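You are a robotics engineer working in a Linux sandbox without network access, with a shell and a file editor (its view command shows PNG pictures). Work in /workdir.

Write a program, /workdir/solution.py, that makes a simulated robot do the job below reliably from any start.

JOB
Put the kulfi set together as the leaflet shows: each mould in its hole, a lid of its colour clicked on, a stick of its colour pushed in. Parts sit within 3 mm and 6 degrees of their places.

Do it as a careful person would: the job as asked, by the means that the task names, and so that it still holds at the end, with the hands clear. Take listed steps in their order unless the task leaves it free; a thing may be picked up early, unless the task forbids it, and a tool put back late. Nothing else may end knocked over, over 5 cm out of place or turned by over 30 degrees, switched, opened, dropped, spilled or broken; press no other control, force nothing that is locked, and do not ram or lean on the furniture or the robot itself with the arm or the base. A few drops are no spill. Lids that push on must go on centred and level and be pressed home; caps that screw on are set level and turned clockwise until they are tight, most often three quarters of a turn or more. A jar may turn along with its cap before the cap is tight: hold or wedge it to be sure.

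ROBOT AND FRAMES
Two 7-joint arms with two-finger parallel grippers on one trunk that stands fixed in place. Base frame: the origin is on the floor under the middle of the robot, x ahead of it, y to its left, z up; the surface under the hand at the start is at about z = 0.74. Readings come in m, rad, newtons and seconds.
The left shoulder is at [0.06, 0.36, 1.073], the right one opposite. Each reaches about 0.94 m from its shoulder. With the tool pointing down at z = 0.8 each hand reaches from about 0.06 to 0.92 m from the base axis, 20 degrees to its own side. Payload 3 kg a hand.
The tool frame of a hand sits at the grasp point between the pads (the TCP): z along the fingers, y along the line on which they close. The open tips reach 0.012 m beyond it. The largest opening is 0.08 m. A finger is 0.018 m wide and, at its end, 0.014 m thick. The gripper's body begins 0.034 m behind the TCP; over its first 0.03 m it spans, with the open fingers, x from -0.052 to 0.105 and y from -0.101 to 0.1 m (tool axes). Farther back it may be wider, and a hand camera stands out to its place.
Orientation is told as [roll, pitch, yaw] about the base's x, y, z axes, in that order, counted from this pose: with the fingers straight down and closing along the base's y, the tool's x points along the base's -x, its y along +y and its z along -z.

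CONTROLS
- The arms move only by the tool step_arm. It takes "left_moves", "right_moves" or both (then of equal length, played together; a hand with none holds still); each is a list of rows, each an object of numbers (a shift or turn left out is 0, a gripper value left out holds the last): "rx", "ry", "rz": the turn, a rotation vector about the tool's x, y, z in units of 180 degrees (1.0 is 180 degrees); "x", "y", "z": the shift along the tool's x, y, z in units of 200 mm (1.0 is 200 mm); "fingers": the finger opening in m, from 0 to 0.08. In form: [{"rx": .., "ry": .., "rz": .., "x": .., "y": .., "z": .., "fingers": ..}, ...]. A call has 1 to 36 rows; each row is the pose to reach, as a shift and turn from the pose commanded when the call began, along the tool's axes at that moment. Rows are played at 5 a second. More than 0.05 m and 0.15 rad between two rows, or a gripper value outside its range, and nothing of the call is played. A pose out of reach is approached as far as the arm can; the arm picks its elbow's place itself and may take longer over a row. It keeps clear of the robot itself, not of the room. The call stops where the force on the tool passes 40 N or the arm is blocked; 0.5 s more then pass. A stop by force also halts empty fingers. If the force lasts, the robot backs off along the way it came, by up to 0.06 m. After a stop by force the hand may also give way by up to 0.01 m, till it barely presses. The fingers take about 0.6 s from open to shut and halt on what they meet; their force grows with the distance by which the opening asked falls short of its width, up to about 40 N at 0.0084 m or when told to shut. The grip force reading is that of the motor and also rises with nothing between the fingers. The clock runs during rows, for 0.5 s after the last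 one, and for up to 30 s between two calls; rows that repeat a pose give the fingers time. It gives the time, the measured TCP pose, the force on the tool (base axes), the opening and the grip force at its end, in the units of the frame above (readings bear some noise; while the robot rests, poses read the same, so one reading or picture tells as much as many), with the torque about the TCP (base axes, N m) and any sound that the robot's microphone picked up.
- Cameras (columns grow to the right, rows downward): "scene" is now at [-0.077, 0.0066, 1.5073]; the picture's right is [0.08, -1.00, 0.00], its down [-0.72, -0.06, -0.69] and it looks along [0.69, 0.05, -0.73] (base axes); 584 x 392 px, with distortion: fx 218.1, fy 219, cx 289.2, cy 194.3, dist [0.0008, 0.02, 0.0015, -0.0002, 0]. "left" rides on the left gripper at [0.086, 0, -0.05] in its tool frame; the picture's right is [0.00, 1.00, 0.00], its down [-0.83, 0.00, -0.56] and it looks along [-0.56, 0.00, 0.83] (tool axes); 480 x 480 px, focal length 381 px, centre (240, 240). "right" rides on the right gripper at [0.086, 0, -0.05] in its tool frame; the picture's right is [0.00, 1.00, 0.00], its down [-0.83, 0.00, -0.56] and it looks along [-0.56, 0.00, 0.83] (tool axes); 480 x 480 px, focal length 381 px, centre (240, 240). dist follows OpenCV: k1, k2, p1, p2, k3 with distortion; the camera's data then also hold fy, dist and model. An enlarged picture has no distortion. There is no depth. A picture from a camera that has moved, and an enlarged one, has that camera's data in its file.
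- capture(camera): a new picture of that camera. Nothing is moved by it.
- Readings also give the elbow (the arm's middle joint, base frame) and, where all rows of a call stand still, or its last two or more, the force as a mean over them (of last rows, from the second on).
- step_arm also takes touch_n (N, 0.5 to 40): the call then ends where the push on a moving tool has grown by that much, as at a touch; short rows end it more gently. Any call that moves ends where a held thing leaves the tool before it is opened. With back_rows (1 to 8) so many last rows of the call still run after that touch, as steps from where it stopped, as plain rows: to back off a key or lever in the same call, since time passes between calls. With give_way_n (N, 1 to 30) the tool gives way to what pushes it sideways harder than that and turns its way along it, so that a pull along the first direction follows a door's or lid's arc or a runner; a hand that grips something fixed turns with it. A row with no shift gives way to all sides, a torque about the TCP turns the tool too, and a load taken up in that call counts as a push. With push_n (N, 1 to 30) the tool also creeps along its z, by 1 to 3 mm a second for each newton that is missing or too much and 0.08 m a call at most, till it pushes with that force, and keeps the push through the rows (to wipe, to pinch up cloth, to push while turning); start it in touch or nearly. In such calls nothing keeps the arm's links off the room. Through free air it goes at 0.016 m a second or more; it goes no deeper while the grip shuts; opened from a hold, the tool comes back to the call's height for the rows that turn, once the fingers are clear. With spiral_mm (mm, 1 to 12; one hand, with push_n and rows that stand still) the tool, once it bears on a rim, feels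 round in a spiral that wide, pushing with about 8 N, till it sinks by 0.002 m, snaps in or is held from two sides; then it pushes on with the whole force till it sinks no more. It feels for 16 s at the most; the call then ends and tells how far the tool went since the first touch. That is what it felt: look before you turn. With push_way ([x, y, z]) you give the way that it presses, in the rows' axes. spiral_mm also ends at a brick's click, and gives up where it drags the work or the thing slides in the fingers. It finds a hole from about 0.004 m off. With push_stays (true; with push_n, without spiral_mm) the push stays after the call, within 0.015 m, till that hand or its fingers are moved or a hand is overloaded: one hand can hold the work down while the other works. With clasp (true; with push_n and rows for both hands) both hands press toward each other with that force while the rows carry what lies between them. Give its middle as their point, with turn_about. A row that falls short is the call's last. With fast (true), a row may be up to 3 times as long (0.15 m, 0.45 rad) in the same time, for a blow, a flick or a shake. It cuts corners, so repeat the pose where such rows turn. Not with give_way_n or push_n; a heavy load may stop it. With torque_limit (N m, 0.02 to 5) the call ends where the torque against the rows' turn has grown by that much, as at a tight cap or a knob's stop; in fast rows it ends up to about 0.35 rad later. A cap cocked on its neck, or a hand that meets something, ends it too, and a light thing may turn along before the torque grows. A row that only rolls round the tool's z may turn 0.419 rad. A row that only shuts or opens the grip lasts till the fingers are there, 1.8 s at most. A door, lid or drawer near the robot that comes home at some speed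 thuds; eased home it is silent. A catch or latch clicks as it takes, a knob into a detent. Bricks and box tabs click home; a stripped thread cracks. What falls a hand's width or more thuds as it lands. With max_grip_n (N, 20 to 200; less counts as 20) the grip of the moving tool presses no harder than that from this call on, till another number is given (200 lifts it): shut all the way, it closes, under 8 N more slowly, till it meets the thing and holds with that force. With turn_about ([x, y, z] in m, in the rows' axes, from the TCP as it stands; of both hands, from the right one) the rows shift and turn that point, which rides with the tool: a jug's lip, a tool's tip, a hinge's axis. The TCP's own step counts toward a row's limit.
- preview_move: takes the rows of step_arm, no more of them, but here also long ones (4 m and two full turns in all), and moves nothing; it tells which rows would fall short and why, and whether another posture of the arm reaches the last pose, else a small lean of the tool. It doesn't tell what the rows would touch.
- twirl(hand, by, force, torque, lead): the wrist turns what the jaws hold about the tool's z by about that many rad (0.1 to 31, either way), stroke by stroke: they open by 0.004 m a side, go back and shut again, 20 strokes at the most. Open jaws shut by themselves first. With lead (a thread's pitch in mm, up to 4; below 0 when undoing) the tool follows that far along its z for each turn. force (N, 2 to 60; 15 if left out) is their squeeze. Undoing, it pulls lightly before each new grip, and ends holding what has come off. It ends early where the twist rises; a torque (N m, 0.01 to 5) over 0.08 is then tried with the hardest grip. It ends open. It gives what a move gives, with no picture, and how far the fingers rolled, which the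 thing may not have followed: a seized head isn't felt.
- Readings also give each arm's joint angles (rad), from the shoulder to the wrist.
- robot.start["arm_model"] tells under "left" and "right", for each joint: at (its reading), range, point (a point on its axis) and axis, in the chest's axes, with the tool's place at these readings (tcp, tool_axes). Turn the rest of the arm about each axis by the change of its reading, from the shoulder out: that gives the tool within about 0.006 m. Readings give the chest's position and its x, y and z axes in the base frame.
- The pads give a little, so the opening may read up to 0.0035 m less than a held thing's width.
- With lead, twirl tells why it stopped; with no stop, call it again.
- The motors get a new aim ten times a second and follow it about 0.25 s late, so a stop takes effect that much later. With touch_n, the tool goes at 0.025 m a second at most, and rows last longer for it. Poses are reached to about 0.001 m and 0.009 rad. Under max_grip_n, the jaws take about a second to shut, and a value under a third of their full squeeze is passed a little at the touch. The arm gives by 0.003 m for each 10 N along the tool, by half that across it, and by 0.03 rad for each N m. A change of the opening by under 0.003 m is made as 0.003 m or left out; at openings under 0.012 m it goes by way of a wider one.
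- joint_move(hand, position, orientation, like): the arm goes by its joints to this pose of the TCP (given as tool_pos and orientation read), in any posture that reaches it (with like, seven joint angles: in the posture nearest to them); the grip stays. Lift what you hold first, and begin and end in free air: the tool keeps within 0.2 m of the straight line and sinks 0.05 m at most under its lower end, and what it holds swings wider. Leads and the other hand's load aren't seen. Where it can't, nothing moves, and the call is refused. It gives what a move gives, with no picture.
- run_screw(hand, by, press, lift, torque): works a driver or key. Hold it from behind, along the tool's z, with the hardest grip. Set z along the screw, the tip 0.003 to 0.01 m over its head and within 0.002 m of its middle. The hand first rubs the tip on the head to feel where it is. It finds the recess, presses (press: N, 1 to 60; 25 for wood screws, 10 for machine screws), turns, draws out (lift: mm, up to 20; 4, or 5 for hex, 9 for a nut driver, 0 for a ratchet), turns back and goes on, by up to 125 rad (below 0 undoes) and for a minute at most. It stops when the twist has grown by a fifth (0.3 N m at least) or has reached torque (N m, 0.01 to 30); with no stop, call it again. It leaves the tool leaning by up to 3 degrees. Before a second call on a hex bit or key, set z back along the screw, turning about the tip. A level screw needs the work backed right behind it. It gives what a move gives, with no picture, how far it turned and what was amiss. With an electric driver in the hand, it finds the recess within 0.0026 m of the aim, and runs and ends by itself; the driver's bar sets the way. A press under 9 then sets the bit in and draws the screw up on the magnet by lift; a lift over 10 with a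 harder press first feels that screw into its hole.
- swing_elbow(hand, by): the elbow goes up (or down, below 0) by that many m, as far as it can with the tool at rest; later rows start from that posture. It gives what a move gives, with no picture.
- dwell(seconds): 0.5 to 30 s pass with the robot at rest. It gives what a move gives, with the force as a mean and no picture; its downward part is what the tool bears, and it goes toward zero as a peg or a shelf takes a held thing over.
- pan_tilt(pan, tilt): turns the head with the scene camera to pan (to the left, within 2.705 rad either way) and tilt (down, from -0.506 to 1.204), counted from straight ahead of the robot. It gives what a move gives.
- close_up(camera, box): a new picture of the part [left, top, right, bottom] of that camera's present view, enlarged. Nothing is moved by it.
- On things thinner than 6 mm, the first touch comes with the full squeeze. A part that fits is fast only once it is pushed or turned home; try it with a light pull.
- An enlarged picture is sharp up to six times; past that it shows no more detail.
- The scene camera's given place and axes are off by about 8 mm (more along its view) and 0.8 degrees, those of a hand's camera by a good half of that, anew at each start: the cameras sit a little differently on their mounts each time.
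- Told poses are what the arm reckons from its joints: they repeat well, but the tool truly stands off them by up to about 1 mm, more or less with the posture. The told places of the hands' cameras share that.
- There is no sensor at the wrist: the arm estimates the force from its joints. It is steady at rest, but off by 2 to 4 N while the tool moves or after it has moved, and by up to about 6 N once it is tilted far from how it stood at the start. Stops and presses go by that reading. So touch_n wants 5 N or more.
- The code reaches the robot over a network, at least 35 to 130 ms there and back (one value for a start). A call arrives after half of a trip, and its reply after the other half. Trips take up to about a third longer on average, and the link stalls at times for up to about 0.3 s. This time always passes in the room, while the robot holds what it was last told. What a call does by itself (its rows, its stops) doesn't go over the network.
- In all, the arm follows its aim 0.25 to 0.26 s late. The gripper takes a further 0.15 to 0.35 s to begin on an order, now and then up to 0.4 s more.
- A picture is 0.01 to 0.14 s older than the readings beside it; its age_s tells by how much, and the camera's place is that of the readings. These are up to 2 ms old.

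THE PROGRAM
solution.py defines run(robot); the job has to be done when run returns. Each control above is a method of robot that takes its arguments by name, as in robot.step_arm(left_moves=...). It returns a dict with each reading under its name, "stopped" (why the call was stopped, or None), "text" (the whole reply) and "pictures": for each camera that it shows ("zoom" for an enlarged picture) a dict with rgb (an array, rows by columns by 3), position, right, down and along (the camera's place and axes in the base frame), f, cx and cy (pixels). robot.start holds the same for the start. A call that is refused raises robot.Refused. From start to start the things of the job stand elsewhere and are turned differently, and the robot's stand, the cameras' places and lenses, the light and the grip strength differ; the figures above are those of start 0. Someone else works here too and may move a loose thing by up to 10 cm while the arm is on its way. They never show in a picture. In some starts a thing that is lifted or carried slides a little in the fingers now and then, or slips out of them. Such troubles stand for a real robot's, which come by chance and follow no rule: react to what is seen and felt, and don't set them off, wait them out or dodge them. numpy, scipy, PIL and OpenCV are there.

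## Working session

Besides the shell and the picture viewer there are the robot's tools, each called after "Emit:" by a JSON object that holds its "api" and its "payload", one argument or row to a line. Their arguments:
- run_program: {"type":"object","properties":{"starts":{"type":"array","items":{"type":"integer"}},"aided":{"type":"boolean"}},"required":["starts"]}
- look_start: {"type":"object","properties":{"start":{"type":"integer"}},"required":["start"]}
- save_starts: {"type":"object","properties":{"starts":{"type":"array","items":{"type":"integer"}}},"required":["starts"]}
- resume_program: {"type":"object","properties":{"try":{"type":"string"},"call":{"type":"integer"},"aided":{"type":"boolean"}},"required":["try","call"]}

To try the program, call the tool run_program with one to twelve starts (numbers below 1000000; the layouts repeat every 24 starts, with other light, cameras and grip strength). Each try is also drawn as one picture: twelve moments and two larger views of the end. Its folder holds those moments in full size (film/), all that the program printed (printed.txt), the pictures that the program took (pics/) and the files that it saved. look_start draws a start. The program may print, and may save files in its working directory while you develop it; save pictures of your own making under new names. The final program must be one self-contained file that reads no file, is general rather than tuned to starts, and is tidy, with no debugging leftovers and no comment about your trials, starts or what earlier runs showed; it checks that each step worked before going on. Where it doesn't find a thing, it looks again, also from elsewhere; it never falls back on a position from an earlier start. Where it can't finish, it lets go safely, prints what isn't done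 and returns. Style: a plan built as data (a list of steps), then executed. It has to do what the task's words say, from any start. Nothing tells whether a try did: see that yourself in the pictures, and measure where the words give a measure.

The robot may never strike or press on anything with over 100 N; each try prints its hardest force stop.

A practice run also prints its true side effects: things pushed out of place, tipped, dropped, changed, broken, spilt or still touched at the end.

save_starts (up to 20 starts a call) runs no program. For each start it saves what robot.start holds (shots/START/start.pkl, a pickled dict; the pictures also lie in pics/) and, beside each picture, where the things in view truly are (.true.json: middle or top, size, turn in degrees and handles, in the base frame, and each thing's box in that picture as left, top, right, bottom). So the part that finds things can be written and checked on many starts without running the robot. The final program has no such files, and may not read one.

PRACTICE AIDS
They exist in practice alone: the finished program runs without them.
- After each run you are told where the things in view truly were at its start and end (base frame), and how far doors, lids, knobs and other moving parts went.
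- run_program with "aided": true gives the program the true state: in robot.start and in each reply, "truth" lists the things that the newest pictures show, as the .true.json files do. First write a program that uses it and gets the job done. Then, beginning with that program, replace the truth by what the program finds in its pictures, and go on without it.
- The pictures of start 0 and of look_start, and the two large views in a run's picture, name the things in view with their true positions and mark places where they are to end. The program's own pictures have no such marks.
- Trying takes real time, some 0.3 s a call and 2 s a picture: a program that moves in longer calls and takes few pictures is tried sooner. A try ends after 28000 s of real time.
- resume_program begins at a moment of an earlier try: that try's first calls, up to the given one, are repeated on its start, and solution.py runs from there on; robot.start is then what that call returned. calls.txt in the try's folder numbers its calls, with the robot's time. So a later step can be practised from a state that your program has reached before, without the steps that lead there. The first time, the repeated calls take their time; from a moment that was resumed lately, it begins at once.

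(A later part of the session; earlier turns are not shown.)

```bash
cd /workdir && cat src/c_arms.py src/d_planner.py
```

```text
# ---------------------------------------------------------------- the arms

DOWN = np.diag([-1.0, 1.0, -1.0])   # the tool's axes with the fingers straight down
WRIST_BACK, WRIST_ASIDE, ARM_LENGTH = 0.207, 0.088, 0.719
ROLL_RANGE = 2.865                  # of the wrist, either way from its middle
TOUCH = 7.0                         # N


def tool_axes(yaw, tilt=0.0, roll=0.0):
    """The fingers point down, tilted toward the heading `yaw`; the camera trails behind them."""
    angles = np.stack(np.broadcast_arrays(yaw, -np.asarray(tilt), roll), -1)
    turns = Rotation.from_euler("ZYX", angles.reshape(-1, 3)).as_matrix()
    return turns.reshape(*angles.shape, 3) @ DOWN


def finger_cloud(opening):
    boxes = [lattice((-0.0095, 0.0095), (0.0, 0.0145), (-0.007, 0.012)),
             lattice((-0.0105, 0.0105), (0.018, 0.018), (-0.016, -0.016)),
             lattice((-0.0105, 0.0105), (0.016, 0.026), (-0.034, -0.026))]
    finger = np.vstack(boxes) + [0, opening / 2, 0]
    return np.vstack([finger, finger * [1, -1, 1]])


BODY_CLOUD = np.vstack([
    lattice((-0.021, 0.021), (-0.102, 0.102), (-0.034, -0.034)),
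    *[lattice((x, x), (-0.102, 0.102), (z, z)) for x in (-0.032, 0.032) for z in (-0.06, -0.09)],
    lattice((-0.052, -0.030), (-0.018, 0.018), (-0.044, -0.044)),
    lattice((-0.052, -0.052), (-0.018, 0.018), (-0.086, -0.055)),
    lattice((0.032, 0.096), (-0.016, 0.016), (-0.047, -0.047)),
    lattice((0.108, 0.108), (-0.016, 0.016), (-0.088, -0.058)),
    circle(0.048, -0.11, 20), circle(0.06, -0.16, 20), circle(0.06, -0.22, 20)])


class Hand:
    def __init__(self, robot, side):
        self.robot, self.side = robot, side
        self.sign = 1 if side == "left" else -1
        self.shoulder = np.array([0.06, 0.36 * self.sign, 1.073])
        self.mount = np.zeros(6)
        self.load = None   # the part that it holds, in the tool's axes
        self.width = 0.0   # of the load, between the fingers
        self.heard = ""
        self.bias = Pose(np.zeros(3), np.eye(3))   # from the pose that is read to that of the last picture
        self._read(robot.start)

    def _read(self, reply):
        axes = Rotation.from_euler("xyz", reply[f"{self.side}_orientation"]).as_matrix() @ DOWN
        self.reading = Pose(np.array(reply[f"{self.side}_tool_pos"], float), axes)
        self.pose = Pose(self.reading.at + self.bias.at, self.bias.axes @ axes)
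        self.gap = reply[f"{self.side}_finger_gap"]
        self.joints = reply[f"{self.side}_joint angles"]

    def _play(self, rows, **options):
        return self._note(self.robot.step_arm(**{f"{self.side}_moves": rows}, **options))

    def _note(self, reply):
        self._read(reply)
        self.heard += str(reply.get("heard") or "")
        if self.load and self.gap < self.width - 0.007:
            name, self.load = self.load.name, None
            raise Moved(f"the {name} slipped out of the fingers")
        return reply["stopped"]

    @property
    def held(self):
        return self.pose.to_base(self.load)

    def look(self, scene):
        picture = self.robot.capture(camera=self.side)["pictures"][self.side]
        view = View(picture, self.mount, self.gap, scene, self.load)
        self.pose = view.tool
        self.bias = Pose(self.pose.at - self.reading.at, self.pose.axes @ self.reading.axes.T)
        return view

    def measure_load(self, view):
        """Measures how the part sits in the fingers, also after it has slid or turned there.

        How far a slim part is from the camera shows poorly, so at first it may only slide along its axis.
        """
        held, across = self.held, self.pose.axes[:, 1]
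        frame = np.array([np.cross(across, held.axis), across, held.axis]).T
        pivot = (self.pose.at - held.foot) @ held.axis
        for ahead in (0.005,) if held.kind == "lid" else (0.0, 0.005):
            slack = [ahead, 0.002, 0.005, 0.03, 0.2, 0]
            guesses = []
            for slide, angle in itertools.product((0, 0.005, 0.010), np.linspace(-0.4, 0.4, 5)):
                axes = turn(across * angle) @ held.axes
                guesses.append(replace(held, foot=held.at(pivot) - slide * UP - pivot * axes[:, 2], axes=axes))
            stayed = fit([held], [view], slack, (0.002, 0.0015, 0.001, 0.001), frame, pivot)[0]
            moved = fit(guesses, [view], slack, (0.008, 0.006, 0.003, 0.0015, 0.001), frame, pivot)
            best = max([stayed] + moved, key=lambda guess: snugness(guess, [view]) + 0.03 * (guess is stayed))
            if best.support > SURE:
                self.load = self.pose.to_tool(best)
                return
        raise Trouble(f"the {held.name} does not show in the fingers")

    def spare_reach(self, at, axes):
        along = axes[..., 2]
        wrist = at - WRIST_BACK * along - self.shoulder
        ahead = np.sum(wrist * along, -1)
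        return ARM_LENGTH - np.hypot(ahead, length(wrist - ahead[..., None] * along) - WRIST_ASIDE)

    def in_reach(self, pose):
        """The pose, drawn toward the shoulder as far as the arm needs."""
        while self.spare_reach(pose.at, pose.axes) < 0.012:
            pose = pose.shifted(0.005 * unit(self.shoulder - pose.at) * [1, 1, 0])
        return pose

    @property
    def winding(self):
        """How far the upper arm has turned about itself."""
        return abs(self.joints[2])

    def unwind(self):
        """Brings the elbow back over the line from the shoulder to the hand, which points down in free air."""
        swung = -self.sign * bearing(self.pose.at - self.shoulder)
        self._note(self.robot.joint_move(hand=self.side, position=self.pose.at.tolist(), orientation=[0, 0, 0],
                                         like=[swung, -0.2, 0, 2.3, 0, 1.0, swung]))

    def easy_yaw(self, at):
        """The yaw in the middle of the wrist's range."""
        return bearing(at - self.shoulder) - self.sign * np.pi / 4

    def fingers(self, opening, force=200):
        self._play([{"fingers": opening}], max_grip_n=force)

    def follow(self, poses, step=0.045, fingers=None, **options):
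        """Moves in straight lines through the poses; tells why it stopped, or None."""
        line = []
        for start, end in zip([self.pose] + poses, poses):
            twist = start.turn_to(end)
            count = int(max(length(end.at - start.at) / step, length(twist) / 0.14)) + 1
            line += [Pose(start.at + (end.at - start.at) * share, start.axes @ turn(twist * share))
                     for share in np.arange(1, count + 1) / count]
        self.heard = ""
        while line:
            count = next((k for k, pose in enumerate(line[:36]) if length(self.pose.turn_to(pose)) > 2.8), 36)
            rows = []
            for pose in line[:count]:
                values = np.r_[(pose.at - self.pose.at) @ self.pose.axes / 0.2, self.pose.turn_to(pose) / np.pi]
                rows.append(dict(zip(("x", "y", "z", "rx", "ry", "rz"), values.tolist())))
                if fingers is not None:
                    rows[-1]["fingers"] = fingers
            stopped = self._play(rows, **options)
            if stopped:
                return stopped
            line = line[count:]
        return None

    def go(self, poses, **options):
        """Follows the poses and makes sure that the last is reached."""
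        goal = poses[-1]
        for _ in range(3):
            stopped = self.follow(poses, **options)
            if stopped:
                raise Moved(f"the {self.side} hand {stopped}")
            if length(goal.at - self.pose.at) < 0.004 and length(self.pose.turn_to(goal)) < 0.015:
                return
            poses = [goal]
        if length(goal.at - self.pose.at) > 0.008:
            raise Trouble(f"the {self.side} hand fell short of its goal")

    def lower(self, goal):
        """Feels its way down to the goal, and stays just clear of what it meets there."""
        if length((goal.at - self.pose.at)[:2]) > 0.006:
            self.go([goal.at_height(self.pose.at[2])])
        if self.follow([goal], touch_n=TOUCH):
            if self.pose.at[2] - goal.at[2] > 0.003:
                raise Moved(f"the {self.side} hand met something on its way down")
            self.follow([self.pose.shifted(0.001 * UP)])

    def over(self, pose, floor):
        """The pose, raised till the hand and its load are above the floor."""
        cloud = np.vstack([finger_cloud(0.08), BODY_CLOUD, *(pieces(self.load) if self.load else [])])
        return pose.at_height(max(pose.at[2], floor - (cloud @ pose.axes[2]).min()))

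    def travel(self, goal, things, fingers=None):
        """Rises above the things, goes across and comes down at the goal."""
        floor = floor_over(things)
        ends, turning = [], []
        for pose in (self.pose, goal):
            yaw, pitch, roll = Rotation.from_matrix(pose.axes @ DOWN).as_euler("ZYX")
            at, easy = self.over(pose, floor).at, self.easy_yaw(pose.at)
            out = (at - self.shoulder) * [1, 1, 0]
            ends.append(np.r_[at, easy + wrap(yaw - easy), -pitch, roll])
            turning.append(np.r_[at - unit(out) * max(0, length(out) - 0.73), ends[-1][3], 0, 0])
        for marks in (ends, [ends[0], *turning, ends[1]]):   # straight, or by where it turns freely
            line = []
            for start, end in zip(marks, marks[1:]):
                count = int(max(length(end[:3] - start[:3]) / 0.04, length(end[3:] - start[3:]) / 0.13)) + 1
                line += [self.over(Pose(mark[:3], tool_axes(*mark[3:])), floor)
                         for mark in np.linspace(start, end, count + 1)[bool(line):]]
            at, axes = np.array([pose.at for pose in line]), np.array([pose.axes for pose in line])
            room = clearance(at[:, None] + BODY_CLOUD @ np.swapaxes(axes, 1, 2), things).min(1)
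            ease = np.minimum(self.spare_reach(at, axes), room)
            if ease.min() > min(0.02, ease[0], ease[-1]) - 0.002:
                break
        self.go([line[0]] + line + [line[-1], goal], fingers=fingers)

    def placing(self, goal, axes):
        """The pose, turned little from `axes`, that brings the load to the goal."""
        axes = swing(axes @ self.load.axis, goal.axis) @ axes
        return Pose(goal.foot - axes @ self.load.foot, axes)


# ---------------------------------------------------------------- planning grasps

PICK_MARGIN, RELEASE_MARGIN = 0.007, 0.004   # between a finger and the part
STAND_OPENING = 0.055                        # puts a finger in each of two holes
TILTS = np.radians(np.arange(-60, 61, 2.5))
YAWS = np.radians(np.arange(0, 360, 10))


def awkwardness(hand, at, yaws, tilts, opening, things):
    """A cost for each pose of the hand: infinite out of reach or in collision, near 0 at ease."""
    axes = tool_axes(yaws, tilts)
    at = np.broadcast_to(at, axes.shape[:-1])
    reach = hand.spare_reach(at, axes)
    roll = np.abs(wrap(yaws - hand.easy_yaw(at)))
    possible = (reach > 0.003) & (roll < ROLL_RANGE - 0.3)
    room = np.zeros(reach.shape)
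    if possible.any():
        body, tips = (at[possible, None] + cloud @ np.swapaxes(axes[possible], 1, 2)
                      for cloud in (BODY_CLOUD, finger_cloud(opening)))
        above_table = body[..., 2].min(1) - TABLE
        room[possible] = np.min([clearance(body, things).min(1) - 0.002,
                                 clearance(tips, things).min(1), above_table], axis=0)
    cost = (2 * (1 - room / 0.014).clip(0) ** 2 + 2 * (1 - reach / 0.035).clip(0) ** 2
            + 2 * tilts ** 2 + 0.02 * roll ** 2)
    return np.where(possible & (room > 0.002), cost, np.inf)


@dataclass
class Grasp:
    hand: Hand
    cost: float
    pose: Pose
    width: float
    load: Thing


@dataclass
class Transfer:
    """A grasp, and the tool's axes when it has brought the part to the goal."""
    grasp: Grasp
    cost: float
    goal: Thing
    axes: np.ndarray


def grips(part):
    """Where fingers take a part: (point, width, how far beyond the TCP, what the tips stay above, cost)."""
    ground = heights(part)[0]
    ground = TABLE if ground < TABLE + 0.004 else ground
    if part.kind == "stick":
        return [(part.at(0.076), 0.013, 0.0, ground, 0.0)]
    if part.kind == "mould":
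        return [(part.at(0.072), 0.042, 0.0, ground, 0.0) if part.lean < 2.3 else
                (part.at(0.018), 0.031, 0.0, ground, 0.0)]
    if part.lean > FALLEN:
        return [(part.at(0.0055), 0.050, 0.007, ground, 0.0)]
    return [(part.at(0.0085), 0.050, 0.0, ground, 0.0), (part.at(0.015), 0.016, 0.0, ground + 0.010, 1.2)]


def grasps(hand, part, things):
    """For every tilt of the hand, its easiest grasps of the part."""
    tilts = TILTS[::2] if part.lean < FALLEN else TILTS
    if np.sin(part.lean) < FALLEN:
        choices = [YAWS]
    else:   # the fingers close across the part's axis
        choices = bearing(part.axis) + np.array([[0], [np.pi]])
    found = []
    for (point, width, depth, ground, extra), yaws in itertools.product(grips(part), choices):
        axes = tool_axes(yaws, tilts[:, None])
        at = point - depth * axes[..., 2]
        lowest = ground + 0.0018 + 0.012 * np.cos(tilts) + 0.009 * np.abs(np.sin(tilts))
        at[..., 2] = np.maximum(at[..., 2], lowest[:, None])
        costs = awkwardness(hand, at, yaws, tilts[:, None], width + 2 * PICK_MARGIN, things) + extra
        for row, column in enumerate(costs.argmin(1)):
            if np.isfinite(costs[row, column]):
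                pose = Pose(at[row, column], axes[row, column])
                found.append(Grasp(hand, costs[row, column], pose, width, pose.to_tool(part)))
    return found


def best_transfer(options, goal, things):
    """The easiest way to the goal, of which the place and the lean count, with one of the grasps."""
    best = None
    for grasp in sorted(options, key=lambda option: option.cost):
        if best and best.cost < grasp.cost:
            break
        upright = np.arctan2(-grasp.load.axis[0], -grasp.load.axis[2])
        tilt = upright - np.sign(upright) * goal.lean
        if abs(tilt) <= TILTS.max():
            axes = tool_axes(YAWS, tilt)
            at = goal.middle - axes @ grasp.load.middle
            costs = grasp.cost + awkwardness(grasp.hand, at, YAWS, tilt, grasp.width + 2 * RELEASE_MARGIN, things)
            k = costs.argmin()
            if costs[k] < (best.cost if best else np.inf):
                axis = heading(YAWS[k]) * np.sign(upright) * np.sin(goal.lean) + UP * np.cos(goal.lean)
                best = Transfer(grasp, costs[k], goal.posed(goal.middle, axis), axes[k])
    return best


def cheapest(options):
    return min(filter(None, options), key=lambda option: option.cost, default=None)


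def stand_rim(foot, yaw):
    """Points round the foot of the stand, for any number of its places."""
    edge = lattice((-STAND_HALF[0], STAND_HALF[0]), (-STAND_HALF[1], STAND_HALF[1]), (0, 0))
    edge = edge[np.isclose(np.abs(edge[:, :2]), STAND_HALF).any(1)][::2]
    return foot[..., None, :] + edge @ np.swapaxes(tool_axes(yaw) @ DOWN, -1, -2)


def stand_way(stand, shift, twist):
    """The stand's places on its way: the feet and the yaws."""
    shares = np.linspace(0, 1, 9)
    return stand.foot + shares[:, None] * shift, stand.yaw + shares * twist


def plan_stand(stand, hands, fixtures, parts):
    """Where both hands reach all holes with ease: the shift, the twist and the parts in the way."""
    steps = np.arange(-12, 13) * 0.015
    moves = np.array([(x, y, 0, twist) for x in steps[steps < 0.05] for y in steps
                      for twist in np.radians(np.arange(-90, 91, 10))])
    holes = np.c_[HOLES, np.zeros(len(HOLES))] @ np.swapaxes(tool_axes(stand.yaw + moves[:, 3]) @ DOWN, 1, 2)
    holes += (stand.foot + moves[:, :3])[:, None]
    costs = 3 * length(moves[:, :3]) + 0.15 * np.abs(moves[:, 3]) + 0.3 * (length(moves) > 1e-6)
    for hand in hands:
        costs += np.mean(((length((holes - hand.shoulder)[..., :2]) - 0.77).clip(0) / 0.035) ** 2, axis=1)
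    rims = stand_rim(stand.foot + moves[:, :3], stand.yaw + moves[:, 3])
    front = min(thing.foot[0] for thing in fixtures + parts) - 0.02
    costs[(clearance(rims, fixtures).min(1) < 0.014) | (rims[..., 0].min(1) < front)] += 1e3
    still = length(moves).argmin()
    best = costs[still] % 1e3, np.zeros(3), 0.0, []
    for k in np.argsort(costs)[:1500]:
        if costs[k] >= best[0]:
            break
        feet, yaws = stand_way(stand, moves[k, :3], moves[k, 3])
        rims = stand_rim(feet, yaws)
        room = clearance(rims, fixtures).min(1)
        if room[1:].min() < min(0.012, room[0]):
            continue
        swept = [replace(stand, foot=foot, axes=turn(UP * yaw)) for foot, yaw in zip(feet[1:], yaws[1:])]
        room = clearance(np.array([part.middle for part in parts]) * [1, 1, 0], swept, 0.1)
        blocking = [part for part, free in zip(parts, room) if free < RADIUS[part.kind] + 0.012]
        if costs[k] + 0.5 * len(blocking) < best[0]:
            best = costs[k] + 0.5 * len(blocking), moves[k, :3], moves[k, 3], blocking
    return best[1:]


def plan_stand_grasp(stand, shift, twist, hands, things):
    """A hand and its poses that carry the stand along its way by a web between two holes."""
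    feet, yaws = stand_way(stand, shift, twist)
    options = []
    for hand, (a, b), sense, tilt in itertools.product(hands, itertools.combinations(HOLES, 2), (1, -1),
                                                       np.radians([0, 10, 20, -10, -20])):
        if length(a - b) < 0.08:
            web = np.r_[(a + b) / 2, HEIGHT["stand"]]
            at = feet + tool_axes(yaws) @ DOWN @ web
            tool_yaws = yaws + bearing(a - b) + sense * np.pi / 2
            rolls = wrap(tool_yaws - hand.easy_yaw(at))
            if np.abs(np.diff(rolls)).max() < 1:
                cost = awkwardness(hand, at, tool_yaws, np.array(tilt), STAND_OPENING, things).max() + 8 * length(web[:2])
                options.append((cost, hand, [Pose(*pose) for pose in zip(at, tool_axes(tool_yaws, tilt))]))
    cost, hand, poses = min(options, key=lambda option: option[0])
    if not np.isfinite(cost):
        raise Trouble("no hand can take the stand")
    return hand, poses
```

```bash
cd /workdir && sed -n 140,300p src/b_vision.py | head -5; sed -n 140,298p src/b_vision.py
```

```text
# ---------------------------------------------------------------- fitting outlines

def silhouette(cloud, view):


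# ---------------------------------------------------------------- fitting outlines

def silhouette(cloud, view):
    """Points round a convex piece, its outward normals there in the picture, and a test of how far out pixels lie."""
    flat = view.project(cloud)
    start = cv2.convexHull(np.float32(flat), returnPoints=False)[:, 0]
    end = np.roll(start, -1)
    sides = flat[end] - flat[start]
    lengths = length(sides) + 1e-9
    outward = np.c_[sides[:, 1], -sides[:, 0]] / lengths[:, None]
    ends = np.cumsum(lengths)
    marks = np.arange(0.5, ends[-1], max(2.5, ends[-1] / 160))
    side = np.searchsorted(ends, marks)
    rest = ((ends[side] - marks) / lengths[side])[:, None]
    points = cloud[start[side]] * rest + cloud[end[side]] * (1 - rest)
    return points, outward[side], lambda pixels: (pixels @ outward.T - np.sum(outward * flat[start], 1)).max(1)


def part_outline(part, view):
    """Points on the part's silhouette, and its outward normals there in the picture."""
    points, normals, tests = zip(*[silhouette(cloud, view) for cloud in pieces(part)])
    owners = np.repeat(range(len(points)), list(map(len, points)))
    points, normals = np.vstack(points), np.vstack(normals)
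    keep = (points - part.foot) @ part.axis > part.sunk - 1e-6
    for k, outside in enumerate(tests):
        keep &= (owners == k) | (outside(view.project(points)) > 2)
    return points[keep], normals[keep]


def inner_outline(lid, view):
    """The edges inside a lid's silhouette: those of its boss or, seen from below, of its hollow."""
    plate, inner = pieces(lid)
    if (view.at - lid.foot) @ lid.axis < 0:
        inner = lid.to_base(circle(HOLLOW_RADIUS, 0.0))
    points, normals, _ = silhouette(inner, view)
    inside = silhouette(plate, view)[2](view.project(points)) < -4
    return points[inside], normals[inside]


def mouth_outline(mould, view):
    return silhouette(mould.to_base(circle(MOUTH_RADIUS, HEIGHT["mould"])), view)[:2]


def stand_outline(stand, view):
    """Points on those edges of the stand's top whose walls face away from the camera, with normals."""
    top = HEIGHT["stand"]
    ring = circle(1.0, 0.0, 36)
    points = [np.r_[hole, top] + ring * HOLE_RADIUS for hole in HOLES]
    walls = [-ring] * len(HOLES)
    for k, sign in itertools.product((0, 1), (1, -1)):
        edge = np.full((30, 3), top)
        edge[:, k] = sign * STAND_HALF[k]
        edge[:, 1 - k] = np.linspace(-0.95, 0.95, 30) * STAND_HALF[1 - k]
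        points.append(edge)
        walls.append(np.tile(np.eye(3)[k] * sign, (30, 1)))
    points, walls = stand.to_base(np.vstack(points)), np.vstack(walls) @ stand.axes.T
    away = np.sum(walls * unit(points - view.at), axis=1) > -0.03
    points, walls = points[away], walls[away]
    flat = view.project(points)
    along = view.project(points + np.cross(stand.axis, walls) * 1e-3) - flat
    normals = unit(np.c_[along[:, 1], -along[:, 0]] + 1e-12)
    sides = np.sum(normals * (view.project(points + walls * 1e-3) - flat), axis=1)
    return points, normals * np.where(sides < 0, -1, 1)[:, None]


def find_edges(thing, view, reach):
    """Looks across the thing's outline, up to `reach` (m) to each side, for its true edge.

    Gives the outline's points that show, their normals, how far out (px) the edge lies,
    and whether one was found.
    """
    found = [(np.zeros((0, 3)), np.zeros((0, 2)), np.zeros(0), np.zeros(0, bool))]
    middle = thing.middle
    depth = view.local(middle)[2]
    size = (0.14 if thing.kind == "stand" else 0.05) * view.f / max(depth, 1e-3)
    if depth > 0.055 and np.abs(view.project(middle) - view.centre).max() < view.centre.max() + size:
        outlines = [stand_outline if thing.kind == "stand" else part_outline]
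        if thing.kind == "mould" and depth < 0.25 and thing.axis @ unit(view.at - thing.at(0.08)) > 0.2:
            outlines.append(mouth_outline)
        if thing.kind == "lid" and depth < 0.3:
            outlines.append(inner_outline)
        found += [edges_along(outline, thing, view, reach, view.f / depth) for outline in outlines]
    return [np.concatenate(column) for column in zip(*filter(None, found))]


def edges_along(outline, thing, view, reach, scale):
    points, normals = outline(thing, view)
    if len(points) < 6:
        return None
    paint = LABEL.get(thing.colour, GREY)
    blind = view.blind.astype(np.uint8)
    flat = view.project(points)
    tests = flat[:, None] + normals[:, None] * np.array([-4, 0, 4])[:, None]
    shows = ~sample(blind, tests, 1).any(1) & view.shows(points, thing.key)
    if not view.holds(thing.key):   # another colour may be a part in front of it
        shows &= np.isin(sample(view.labels, tests)[:, 0], (GREY, paint, LABEL["wood"] if paint else GREY))
    if shows.sum() < 6:
        return None
    points, normals, flat = points[shows], normals[shows], flat[shows]

    span = max(3.0, reach * scale)
    pad = max(8, round(0.008 * scale))   # this and the shifts below count half pixels
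    steps = np.arange(-2 * np.ceil(span) - pad, 2 * np.ceil(span) + pad + 1) / 2
    line = flat[:, None] + normals[:, None] * steps[:, None]
    aside = normals[:, None, ::-1] * [1, -1]
    colour = sum(sample(view.rgb, line + aside * k, smooth=True) for k in (-1, 0, 1)) / 3
    own = sample(view.labels, line, UNSEEN) == paint
    tinted = sample(view.tints, line, UNSEEN) == paint
    hidden = sample(blind, line, 1) > 0

    def shifted(values, by):
        return values[:, pad + by:len(steps) - pad + by]

    fall = shifted(colour, -2) - shifted(colour, 2)
    if outline is stand_outline:
        strength = fall.mean(-1)
        right = shifted(own, -6) & (shifted(colour, -6).min(-1) > 0.75)
    elif outline is mouth_outline:
        brightness = cv2.blur(colour.mean(-1), (1, 3))
        inner, outer = shifted(brightness, -2), shifted(brightness, 2)
        strength = (outer - inner) / (inner + outer + 0.3)
        right = shifted(tinted, 2) | shifted(tinted, -3)
    elif outline is inner_outline:
        brightness = cv2.blur(colour.mean(-1), (1, 3))
        inner, outer = shifted(brightness, -3), shifted(brightness, 3)
        strength = np.abs(outer - inner) / (inner + outer + 0.05)
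        right = shifted(tinted, -5) | (tinted.mean() > 0.3)
    else:
        chroma = fall - fall.mean(-1, keepdims=True)
        strength = np.linalg.norm(chroma, axis=-1) + 0.5 * np.abs(fall.mean(-1))
        # A mould's glossy wall turns grey toward its outline, so its colour may lie farther in.
        depths = (3, 6, pad // 2, pad) if thing.kind == "mould" else (3, 6)
        right = np.any([shifted(tinted, -by) for by in depths], axis=0)
        # From close by, a lid's top and the end of a mould may mirror the room altogether.
        if thing.kind != "stick" and scale > 2000 and right.any(1).mean() > 0.3:
            level = (points - thing.foot) @ thing.axis
            right[level > 0.0095 if thing.kind == "lid" else level < 0.02] = True
        right &= ~shifted(own, 4) & ~shifted(own, 7)
    right &= ~shifted(hidden, -4) & ~shifted(hidden, 4) & (strength > 0.035)
    right[:, 1:-1] &= (strength[:, 1:-1] >= strength[:, :-2]) & (strength[:, 1:-1] >= strength[:, 2:])
    right[:, [0, -1]] = False
    steps = steps[pad:-pad]
    score = right * np.sqrt(np.abs(strength)) * np.exp(-0.7 * (steps / span) ** 2)
    rows, best = np.arange(len(points)), np.clip(score.argmax(1), 1, len(steps) - 2)
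    before, peak, after = (strength[rows, best + k] for k in (-1, 0, 1))
    between = np.clip(0.25 * (after - before) / np.maximum(2 * peak - before - after, 1e-6), -0.5, 0.5)
    return points, normals, steps[best] + between, score.max(1) > 0


def fit(things, views, slack, reaches=(0.006, 0.003, 0.0015, 0.001), frame=np.eye(3), pivot=None, mounts=False):
    """Moves copies of the things so that their outlines match the pictures.

    `slack` is how far each may be off: three shifts and three turns along `frame`, or a
    function of the thing that gives these.  They turn about their middles, or about the
    point at the height `pivot` of their axes.  With `mounts`, the cameras' mounts are fitted too.
    """
    things = [replace(thing) for thing in things]
```

```bash
cd /workdir && sed -n 1,290p src/e_job.py
```

```text
# ---------------------------------------------------------------- looking at the table

# Views of the whole table, for the left hand: the camera's x and y, the yaw and the tilt (degrees).
SURVEY = [(0.46, 0.00, 0, -14), (0.62, 0.06, 0, -2), (0.62, 0.15, 10, -14), (0.62, 0.34, 0, -14),
          (0.50, 0.50, -10, -14), (0.44, 0.26, 0, -14)]
# Views round a point: yaw and tilt (degrees), how far to miss it (ahead, left), the tool's height.
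ROUND_VIEWS = [(-70, 0, -0.03, 0, 0.15), (-30, -20, 0, 0.04, 0.16), (0, 12, -0.05, -0.03, 0.15),
               (35, -20, 0.02, -0.03, 0.19), (70, 0, 0, 0.03, 0.14), (0, 0, -0.06, 0, 0.21)]
IN_SEAT = [0.0007, 0.0007, 0.004, 0.02, 0.02, 0]
KINDS = list(SHAPES)


class Bench:
    """What is known of the table, and the ways to find it out."""

    def __init__(self, robot):
        self.robot = robot
        self.hands = [Hand(robot, "left"), Hand(robot, "right")]
        self.stand = self.rack = self.leaflet = None
        self.colours = []               # of the holes, in the order of HOLES
        self.parts = {}                 # those in sight that no hand holds, by kind and colour
        self.home = set()
        self.spots = np.zeros((0, 3))   # places on the table where a part may be put down
        self.surveys = 0
        self.surveyed = False           # nothing has been touched since the last survey

    def things(self, but=None):
        things = [self.stand, self.rack, self.leaflet, *self.parts.values()]
        return [thing for thing in things if thing and thing.key != but]

    def loose(self, *kinds):
        return [part for key, part in self.parts.items() if key not in self.home and part.kind in kinds]

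    def round_seat(self, key):
        """The things that a hand has to keep clear of when it fits the part."""
        return [thing for thing in self.things(but=key) if thing.colour != key[1] or thing.key not in self.home]

    def holder(self):
        return next((hand for hand in self.hands if hand.load), None)

    def seat(self, key):
        kind, colour = key
        foot = self.stand.to_base(np.r_[HOLES[self.colours.index(colour)], SEATED_FOOT[kind]])
        return Thing(kind, colour, foot, sunk=0.0 if kind == "lid" else ENTRY[kind])

    def set_stand(self, stand):
        self.stand = replace(stand, foot=np.r_[stand.foot[:2], TABLE], axes=turn(UP * stand.yaw))
        self.parts.update({key: self.seat(key) for key in self.home})

    def face_stand(self):
        """The empty stand is alike both ways round: the leaflet's top row is to go to its far side."""
        if not self.home and self.stand.axes[0, 1] < 0:
            self.set_stand(replace(self.stand, axes=turn(UP * np.pi) @ self.stand.axes))

    def park(self, hand):
        """Takes a hand out of the way; with a load it stays over the table."""
        rest = np.array([0.36, 0.55 * hand.sign, 1.12])
        if hand.load:
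            rest = self.spots[length(self.spots - [0.55, 0.8 * hand.sign, TABLE]).argmin()] + 0.28 * UP
        if length(hand.pose.at - rest) > 0.02:
            hand.travel(Pose(rest, DOWN), self.things())
            if hand.winding > 0.4:
                hand.unwind()

    def travel(self, hand, goal, fingers=None):
        self.park(self.hands[hand is self.hands[0]])
        if hand.winding > 1.4:
            self.park(hand)
        hand.travel(goal, self.things(), fingers)

    def look(self, hand):
        return hand.look(self.things())

    def survey(self):
        """Pictures of the whole table, each time from somewhat else."""
        ahead, lift = [(0.0, 0), (0.04, 6), (-0.04, -8)][self.surveys % 3]
        self.surveys += 1
        views = []
        for hand in sorted(self.hands, key=lambda hand: -hand.pose.at[0]):
            for x, y, yaw, tilt in SURVEY:
                axes = tool_axes(np.radians(yaw) * hand.sign, np.radians(tilt + lift))
                camera = np.array([x + ahead, 0.02 + y * hand.sign, 1.21])
                self.travel(hand, hand.in_reach(Pose(camera - axes @ CAMERA_AT, axes)), None if hand.load else 0.08)
                views.append(hand.look([]))
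        return views

    def look_round(self, hand, point):
        """Close pictures of a point from several sides."""
        views = []
        for yaw, tilt, ahead, left, height in ROUND_VIEWS:
            yaw = np.clip(np.radians(yaw), *(hand.easy_yaw(point) + np.radians([-120, 120])))
            axes = tool_axes(yaw, np.radians(tilt))
            sight, camera = axes @ CAMERA_AXES[:, 2], axes @ CAMERA_AT
            at = point + turn(UP * yaw) @ [ahead, left, 0] - camera
            at += sight * (TABLE + height - at[2]) / sight[2]
            for back in (0.0, 0.04, 0.08, 0.14):
                pose = hand.over(Pose(at - back * unit(at - hand.shoulder), axes), floor_over(self.things()))
                room = clearance(pose.at + BODY_CLOUD @ axes.T, self.things()).min()
                if min(hand.spare_reach(pose.at, axes), room) > 0.015:
                    self.travel(hand, pose, None if hand.load else 0.08)
                    views.append(hand.look([]))
                    break
        return views

    def learn_table(self):
        """Calibrates the hand cameras on what they see, reads the leaflet and finds the set."""
        far = self.survey()
        stand = find_stand(far)
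        maps = paint_maps(far, [stand])
        parts = [find_upright(key, far, maps) for key in itertools.product(KINDS[:2], COLOURS)]
        parts = [part for part in parts if part]
        if not parts:
            raise Trouble("no parts are in sight")
        close = []
        for hand in self.hands[::-1]:
            nearest = min(parts, key=lambda part: length(part.foot - [0.62, 0.27 * hand.sign, TABLE]))
            close.append(self.look_round(hand, nearest.middle))
        views = far + close[0] + close[1]
        things = fit([stand] + parts, views, resting, (0.012, 0.008, 0.005, 0.003, 0.0015, 0.001), mounts=True)
        for own in close:
            supports = [thing.support for thing in fit(things, own, resting, (0.003, 0.0015, 0.001, 0.001), mounts=True)]
            if sum(share > 0.7 for share in supports) < 2:
                raise Trouble("the cameras could not be calibrated")

        readings = [reading for reading in map(read_leaflet, views) if reading]
        if not readings or any(colours != readings[0][0] for colours, _ in readings):
            raise Trouble("the leaflet could not be read")
        self.colours, self.leaflet = readings[0]
        self.set_stand(things[0])
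        self.parts = {}
        self.find_all(far)
        hull = cv2.convexHull(np.float32([thing.foot[:2] for thing in self.things()]))
        self.spots = np.array([(x, y, TABLE) for x in np.arange(*WORK_AREA[:2], 0.02)
                               for y in np.arange(*WORK_AREA[2:], 0.02)
                               if cv2.pointPolygonTest(hull, (x, y), True) > -0.01])

    def find_all(self, views):
        """Makes sure of everything that is known, and looks for the rest."""
        self.rack = find_rack(views)
        self.find_stand_again(views)
        for view in views:
            view.scene = [self.stand, self.rack]
        kept = fit(self.loose(*KINDS), views, resting) if self.loose(*KINDS) else []
        self.parts = {part.key: part for part in kept if part.support > SURE}
        self.check_seated(views)
        maps = paint_maps(views, self.things())
        for key in self.missing():
            part = find_upright(key, views, maps)
            if part and part.support > (SURE if key[0] == "stick" else 0.65):
                self.parts[key] = part
        for key in self.missing():
            self.search(key, views)
        self.surveyed = True

    def missing(self):
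        held = [hand.load.key for hand in self.hands if hand.load]
        return [key for key in itertools.product(KINDS, COLOURS) if key not in self.parts and key not in held]

    def find_stand_again(self, views):
        """Of its old place and the likeliest new one, either way round, the one that it and its parts bear out."""
        found = find_stand(views)
        options = []
        for stand in (self.stand, found, replace(found, axes=turn(UP * np.pi) @ found.axes)):
            self.set_stand(stand)
            for view in views:
                view.scene = [self.stand] + [self.seat(key) for key in self.home]
            self.set_stand(fit([self.stand], views, resting, (0.003, 0.0015, 0.001))[0])
            seated = [support(self.seat(key), views, 0.003) for key in self.home]
            options.append((self.stand.support + sum(seated), self.stand))
        evidence, stand = max(options, key=lambda option: option[0])
        self.set_stand(stand)
        self.face_stand()
        if evidence < SURE:
            raise Moved("the stand was not found")

    def check_seated(self, views):
        """Strikes off the parts, from the top of each stack down, that do not show in their seats."""
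        for key in sorted(self.home, key=lambda key: -KINDS.index(key[0])):
            if key[0] != "mould" or ("lid", key[1]) not in self.home:
                for view in views:
                    view.scene = [self.stand] + [self.seat(other) for other in self.home]
                seat = self.seat(key)
                part = fit([seat], views, [0.002, 0.002, 0.002, 0.02, 0.02, 0], (0.003, 0.0015, 0.001))[0]
                if part.support < 0.8 * SURE or length(part.foot - seat.foot) > 0.006:
                    self.home.remove(key)
        self.parts.update({key: self.seat(key) for key in self.home})

    def search(self, key, views):
        """Looks closely at each unexplained spot of the part's colour."""
        for point in find_paint(key[1], views, paint_maps(views, self.things())):
            hand = min(self.hands, key=lambda hand: length(point - hand.shoulder) + 0.15 * bool(hand.load))
            close = self.look_round(hand, point)
            part = find_fallen(key, point, close, paint_maps(close, self.things()))
            if part and part.support > 0.8 * SURE:
                self.parts[key] = part
                return

    def sight(self, hand, thing, needed=True):
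        """The thing as a new picture shows it.  Unless it is needed, it may be hidden."""
        view = self.look(hand)
        if not needed and view.shows(np.vstack(pieces(thing)), thing.key).mean() < 0.4:
            return thing
        seen = fit_either_way_up([thing], [view], close_by)
        if seen.support < SURE:
            raise Moved(f"the {thing.name} is not where it was")
        if seen.axis @ thing.axis < 0:
            self.parts[seen.key] = set_on_table(seen)
            raise Trouble(f"the {thing.name} lies the other way up")
        view.scene = self.things(but=thing.key) + [seen]
        if needed and not self.surveyed and stray_paint(view, seen.middle):
            raise Moved(f"something has come near the {thing.name}")
        return seen

    def measure_seat(self, key, view):
        """Where the part has to go: a mould by the stand, the others by the part that takes them."""
        seat = self.seat(key)
        below = self.stand if key[0] == "mould" else self.seat((KINDS[KINDS.index(key[0]) - 1], key[1]))
        seen = fit([below], [view], close_by)[0]
        if seen.support < SURE:
            raise Moved(f"the {below.name} is not where it was")
        if not self.surveyed and stray_paint(view, seat.middle):
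            raise Moved(f"something has come near the seat of the {seat.name}")
        if key[0] == "mould":
            self.set_stand(seen)
        return replace(seat, foot=seen.to_base((seat.foot - below.foot) @ below.axes))


# ---------------------------------------------------------------- handling

GRIP_FORCE = {"mould": 28, "lid": 200, "stick": 200}           # N; 200 is the full squeeze
PRESS_FORCE = {"mould": 10, "lid": 26, "stick": 14}
LOOK_HEIGHT = {"mould": 0.107, "lid": 0.075, "stick": 0.107}   # of a held part over its seat
EASY = 1.0                                                     # the most that an easy grasp costs
# Where a part is tried in turn: off its measured seat, along the hand's heading and across it.
TRIES = 0.001 * np.array([(0, 0), (0, 0), (-1, 0), (1, 0), (0, 1), (0, -1), (-2, 0), (2, 0)])


class Job(Bench):
    """The ways to take parts and to fit them."""

    def backed(self, hand, pose, height):
        """The pose drawn back along the fingers, to where the camera sees its place from above the things."""
        height = max(height, hand.over(pose, floor_over(self.things())).at[2] - pose.at[2])
        return hand.in_reach(pose.shifted(pose.axes[:, 2] * height / pose.axes[2, 2]))

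    def rise(self, hand):
        hand.go([hand.over(hand.pose, floor_over(self.things()))], step=0.025)

    def pick(self, grasp):
        hand, pose, part = grasp.hand, grasp.pose, self.parts[grasp.load.key]
        self.travel(hand, self.backed(hand, pose, 0.09), grasp.width + 2 * PICK_MARGIN)
        for stage, height in enumerate((max(heights(part)[1] + 0.028, pose.at[2]), pose.at[2], None)):
            seen = self.sight(hand, part, needed=stage == 0)
            between = (pose.at - part.foot) @ part.axis
            pose = pose.shifted((seen.at(between) - part.at(between)) * [1, 1, 0])
            part = self.parts[part.key] = seen
            if height:
                hand.lower(pose.at_height(height))
        if length((pose.at - hand.pose.at)[:2]) > 0.001:
            hand.lower(pose.at_height(hand.pose.at[2]))
        self.surveyed = False
        hand.fingers(0.0, GRIP_FORCE[part.kind])
        if not -0.005 < hand.gap - grasp.width < 0.002:
            hand.fingers(grasp.width + 2 * PICK_MARGIN)
            raise Moved(f"the fingers did not close on the {part.name}")
        load = hand.pose.to_tool(replace(self.parts.pop(part.key), sunk=0.0))
        load.foot[1] -= load.at(between)[1]
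        hand.load, hand.width = load, grasp.width
        self.rise(hand)
        hand.measure_load(self.look(hand))

    def release(self, hand):
        part, hand.load = hand.held, None
        self.parts[part.key] = part
        hand.fingers(hand.width + 2 * RELEASE_MARGIN)
        self.rise(hand)

    def put_down(self, transfer):
        """Sets the load down on the table."""
        hand, goal = transfer.grasp.hand, transfer.goal
        self.travel(hand, self.backed(hand, hand.placing(goal, transfer.axes), 0.09))
        view = self.look(hand)
        hand.measure_load(view)
        if not self.surveyed and stray_paint(view, goal.middle):
            raise Moved(f"something lies where the {goal.name} was to go")
        pose = hand.placing(goal, transfer.axes)
        hand.lower(pose.shifted(0.008 * UP))
        hand.follow([pose.shifted(-0.006 * UP)], step=0.003, touch_n=TOUCH)
        self.surveyed = False
        self.release(hand)
```

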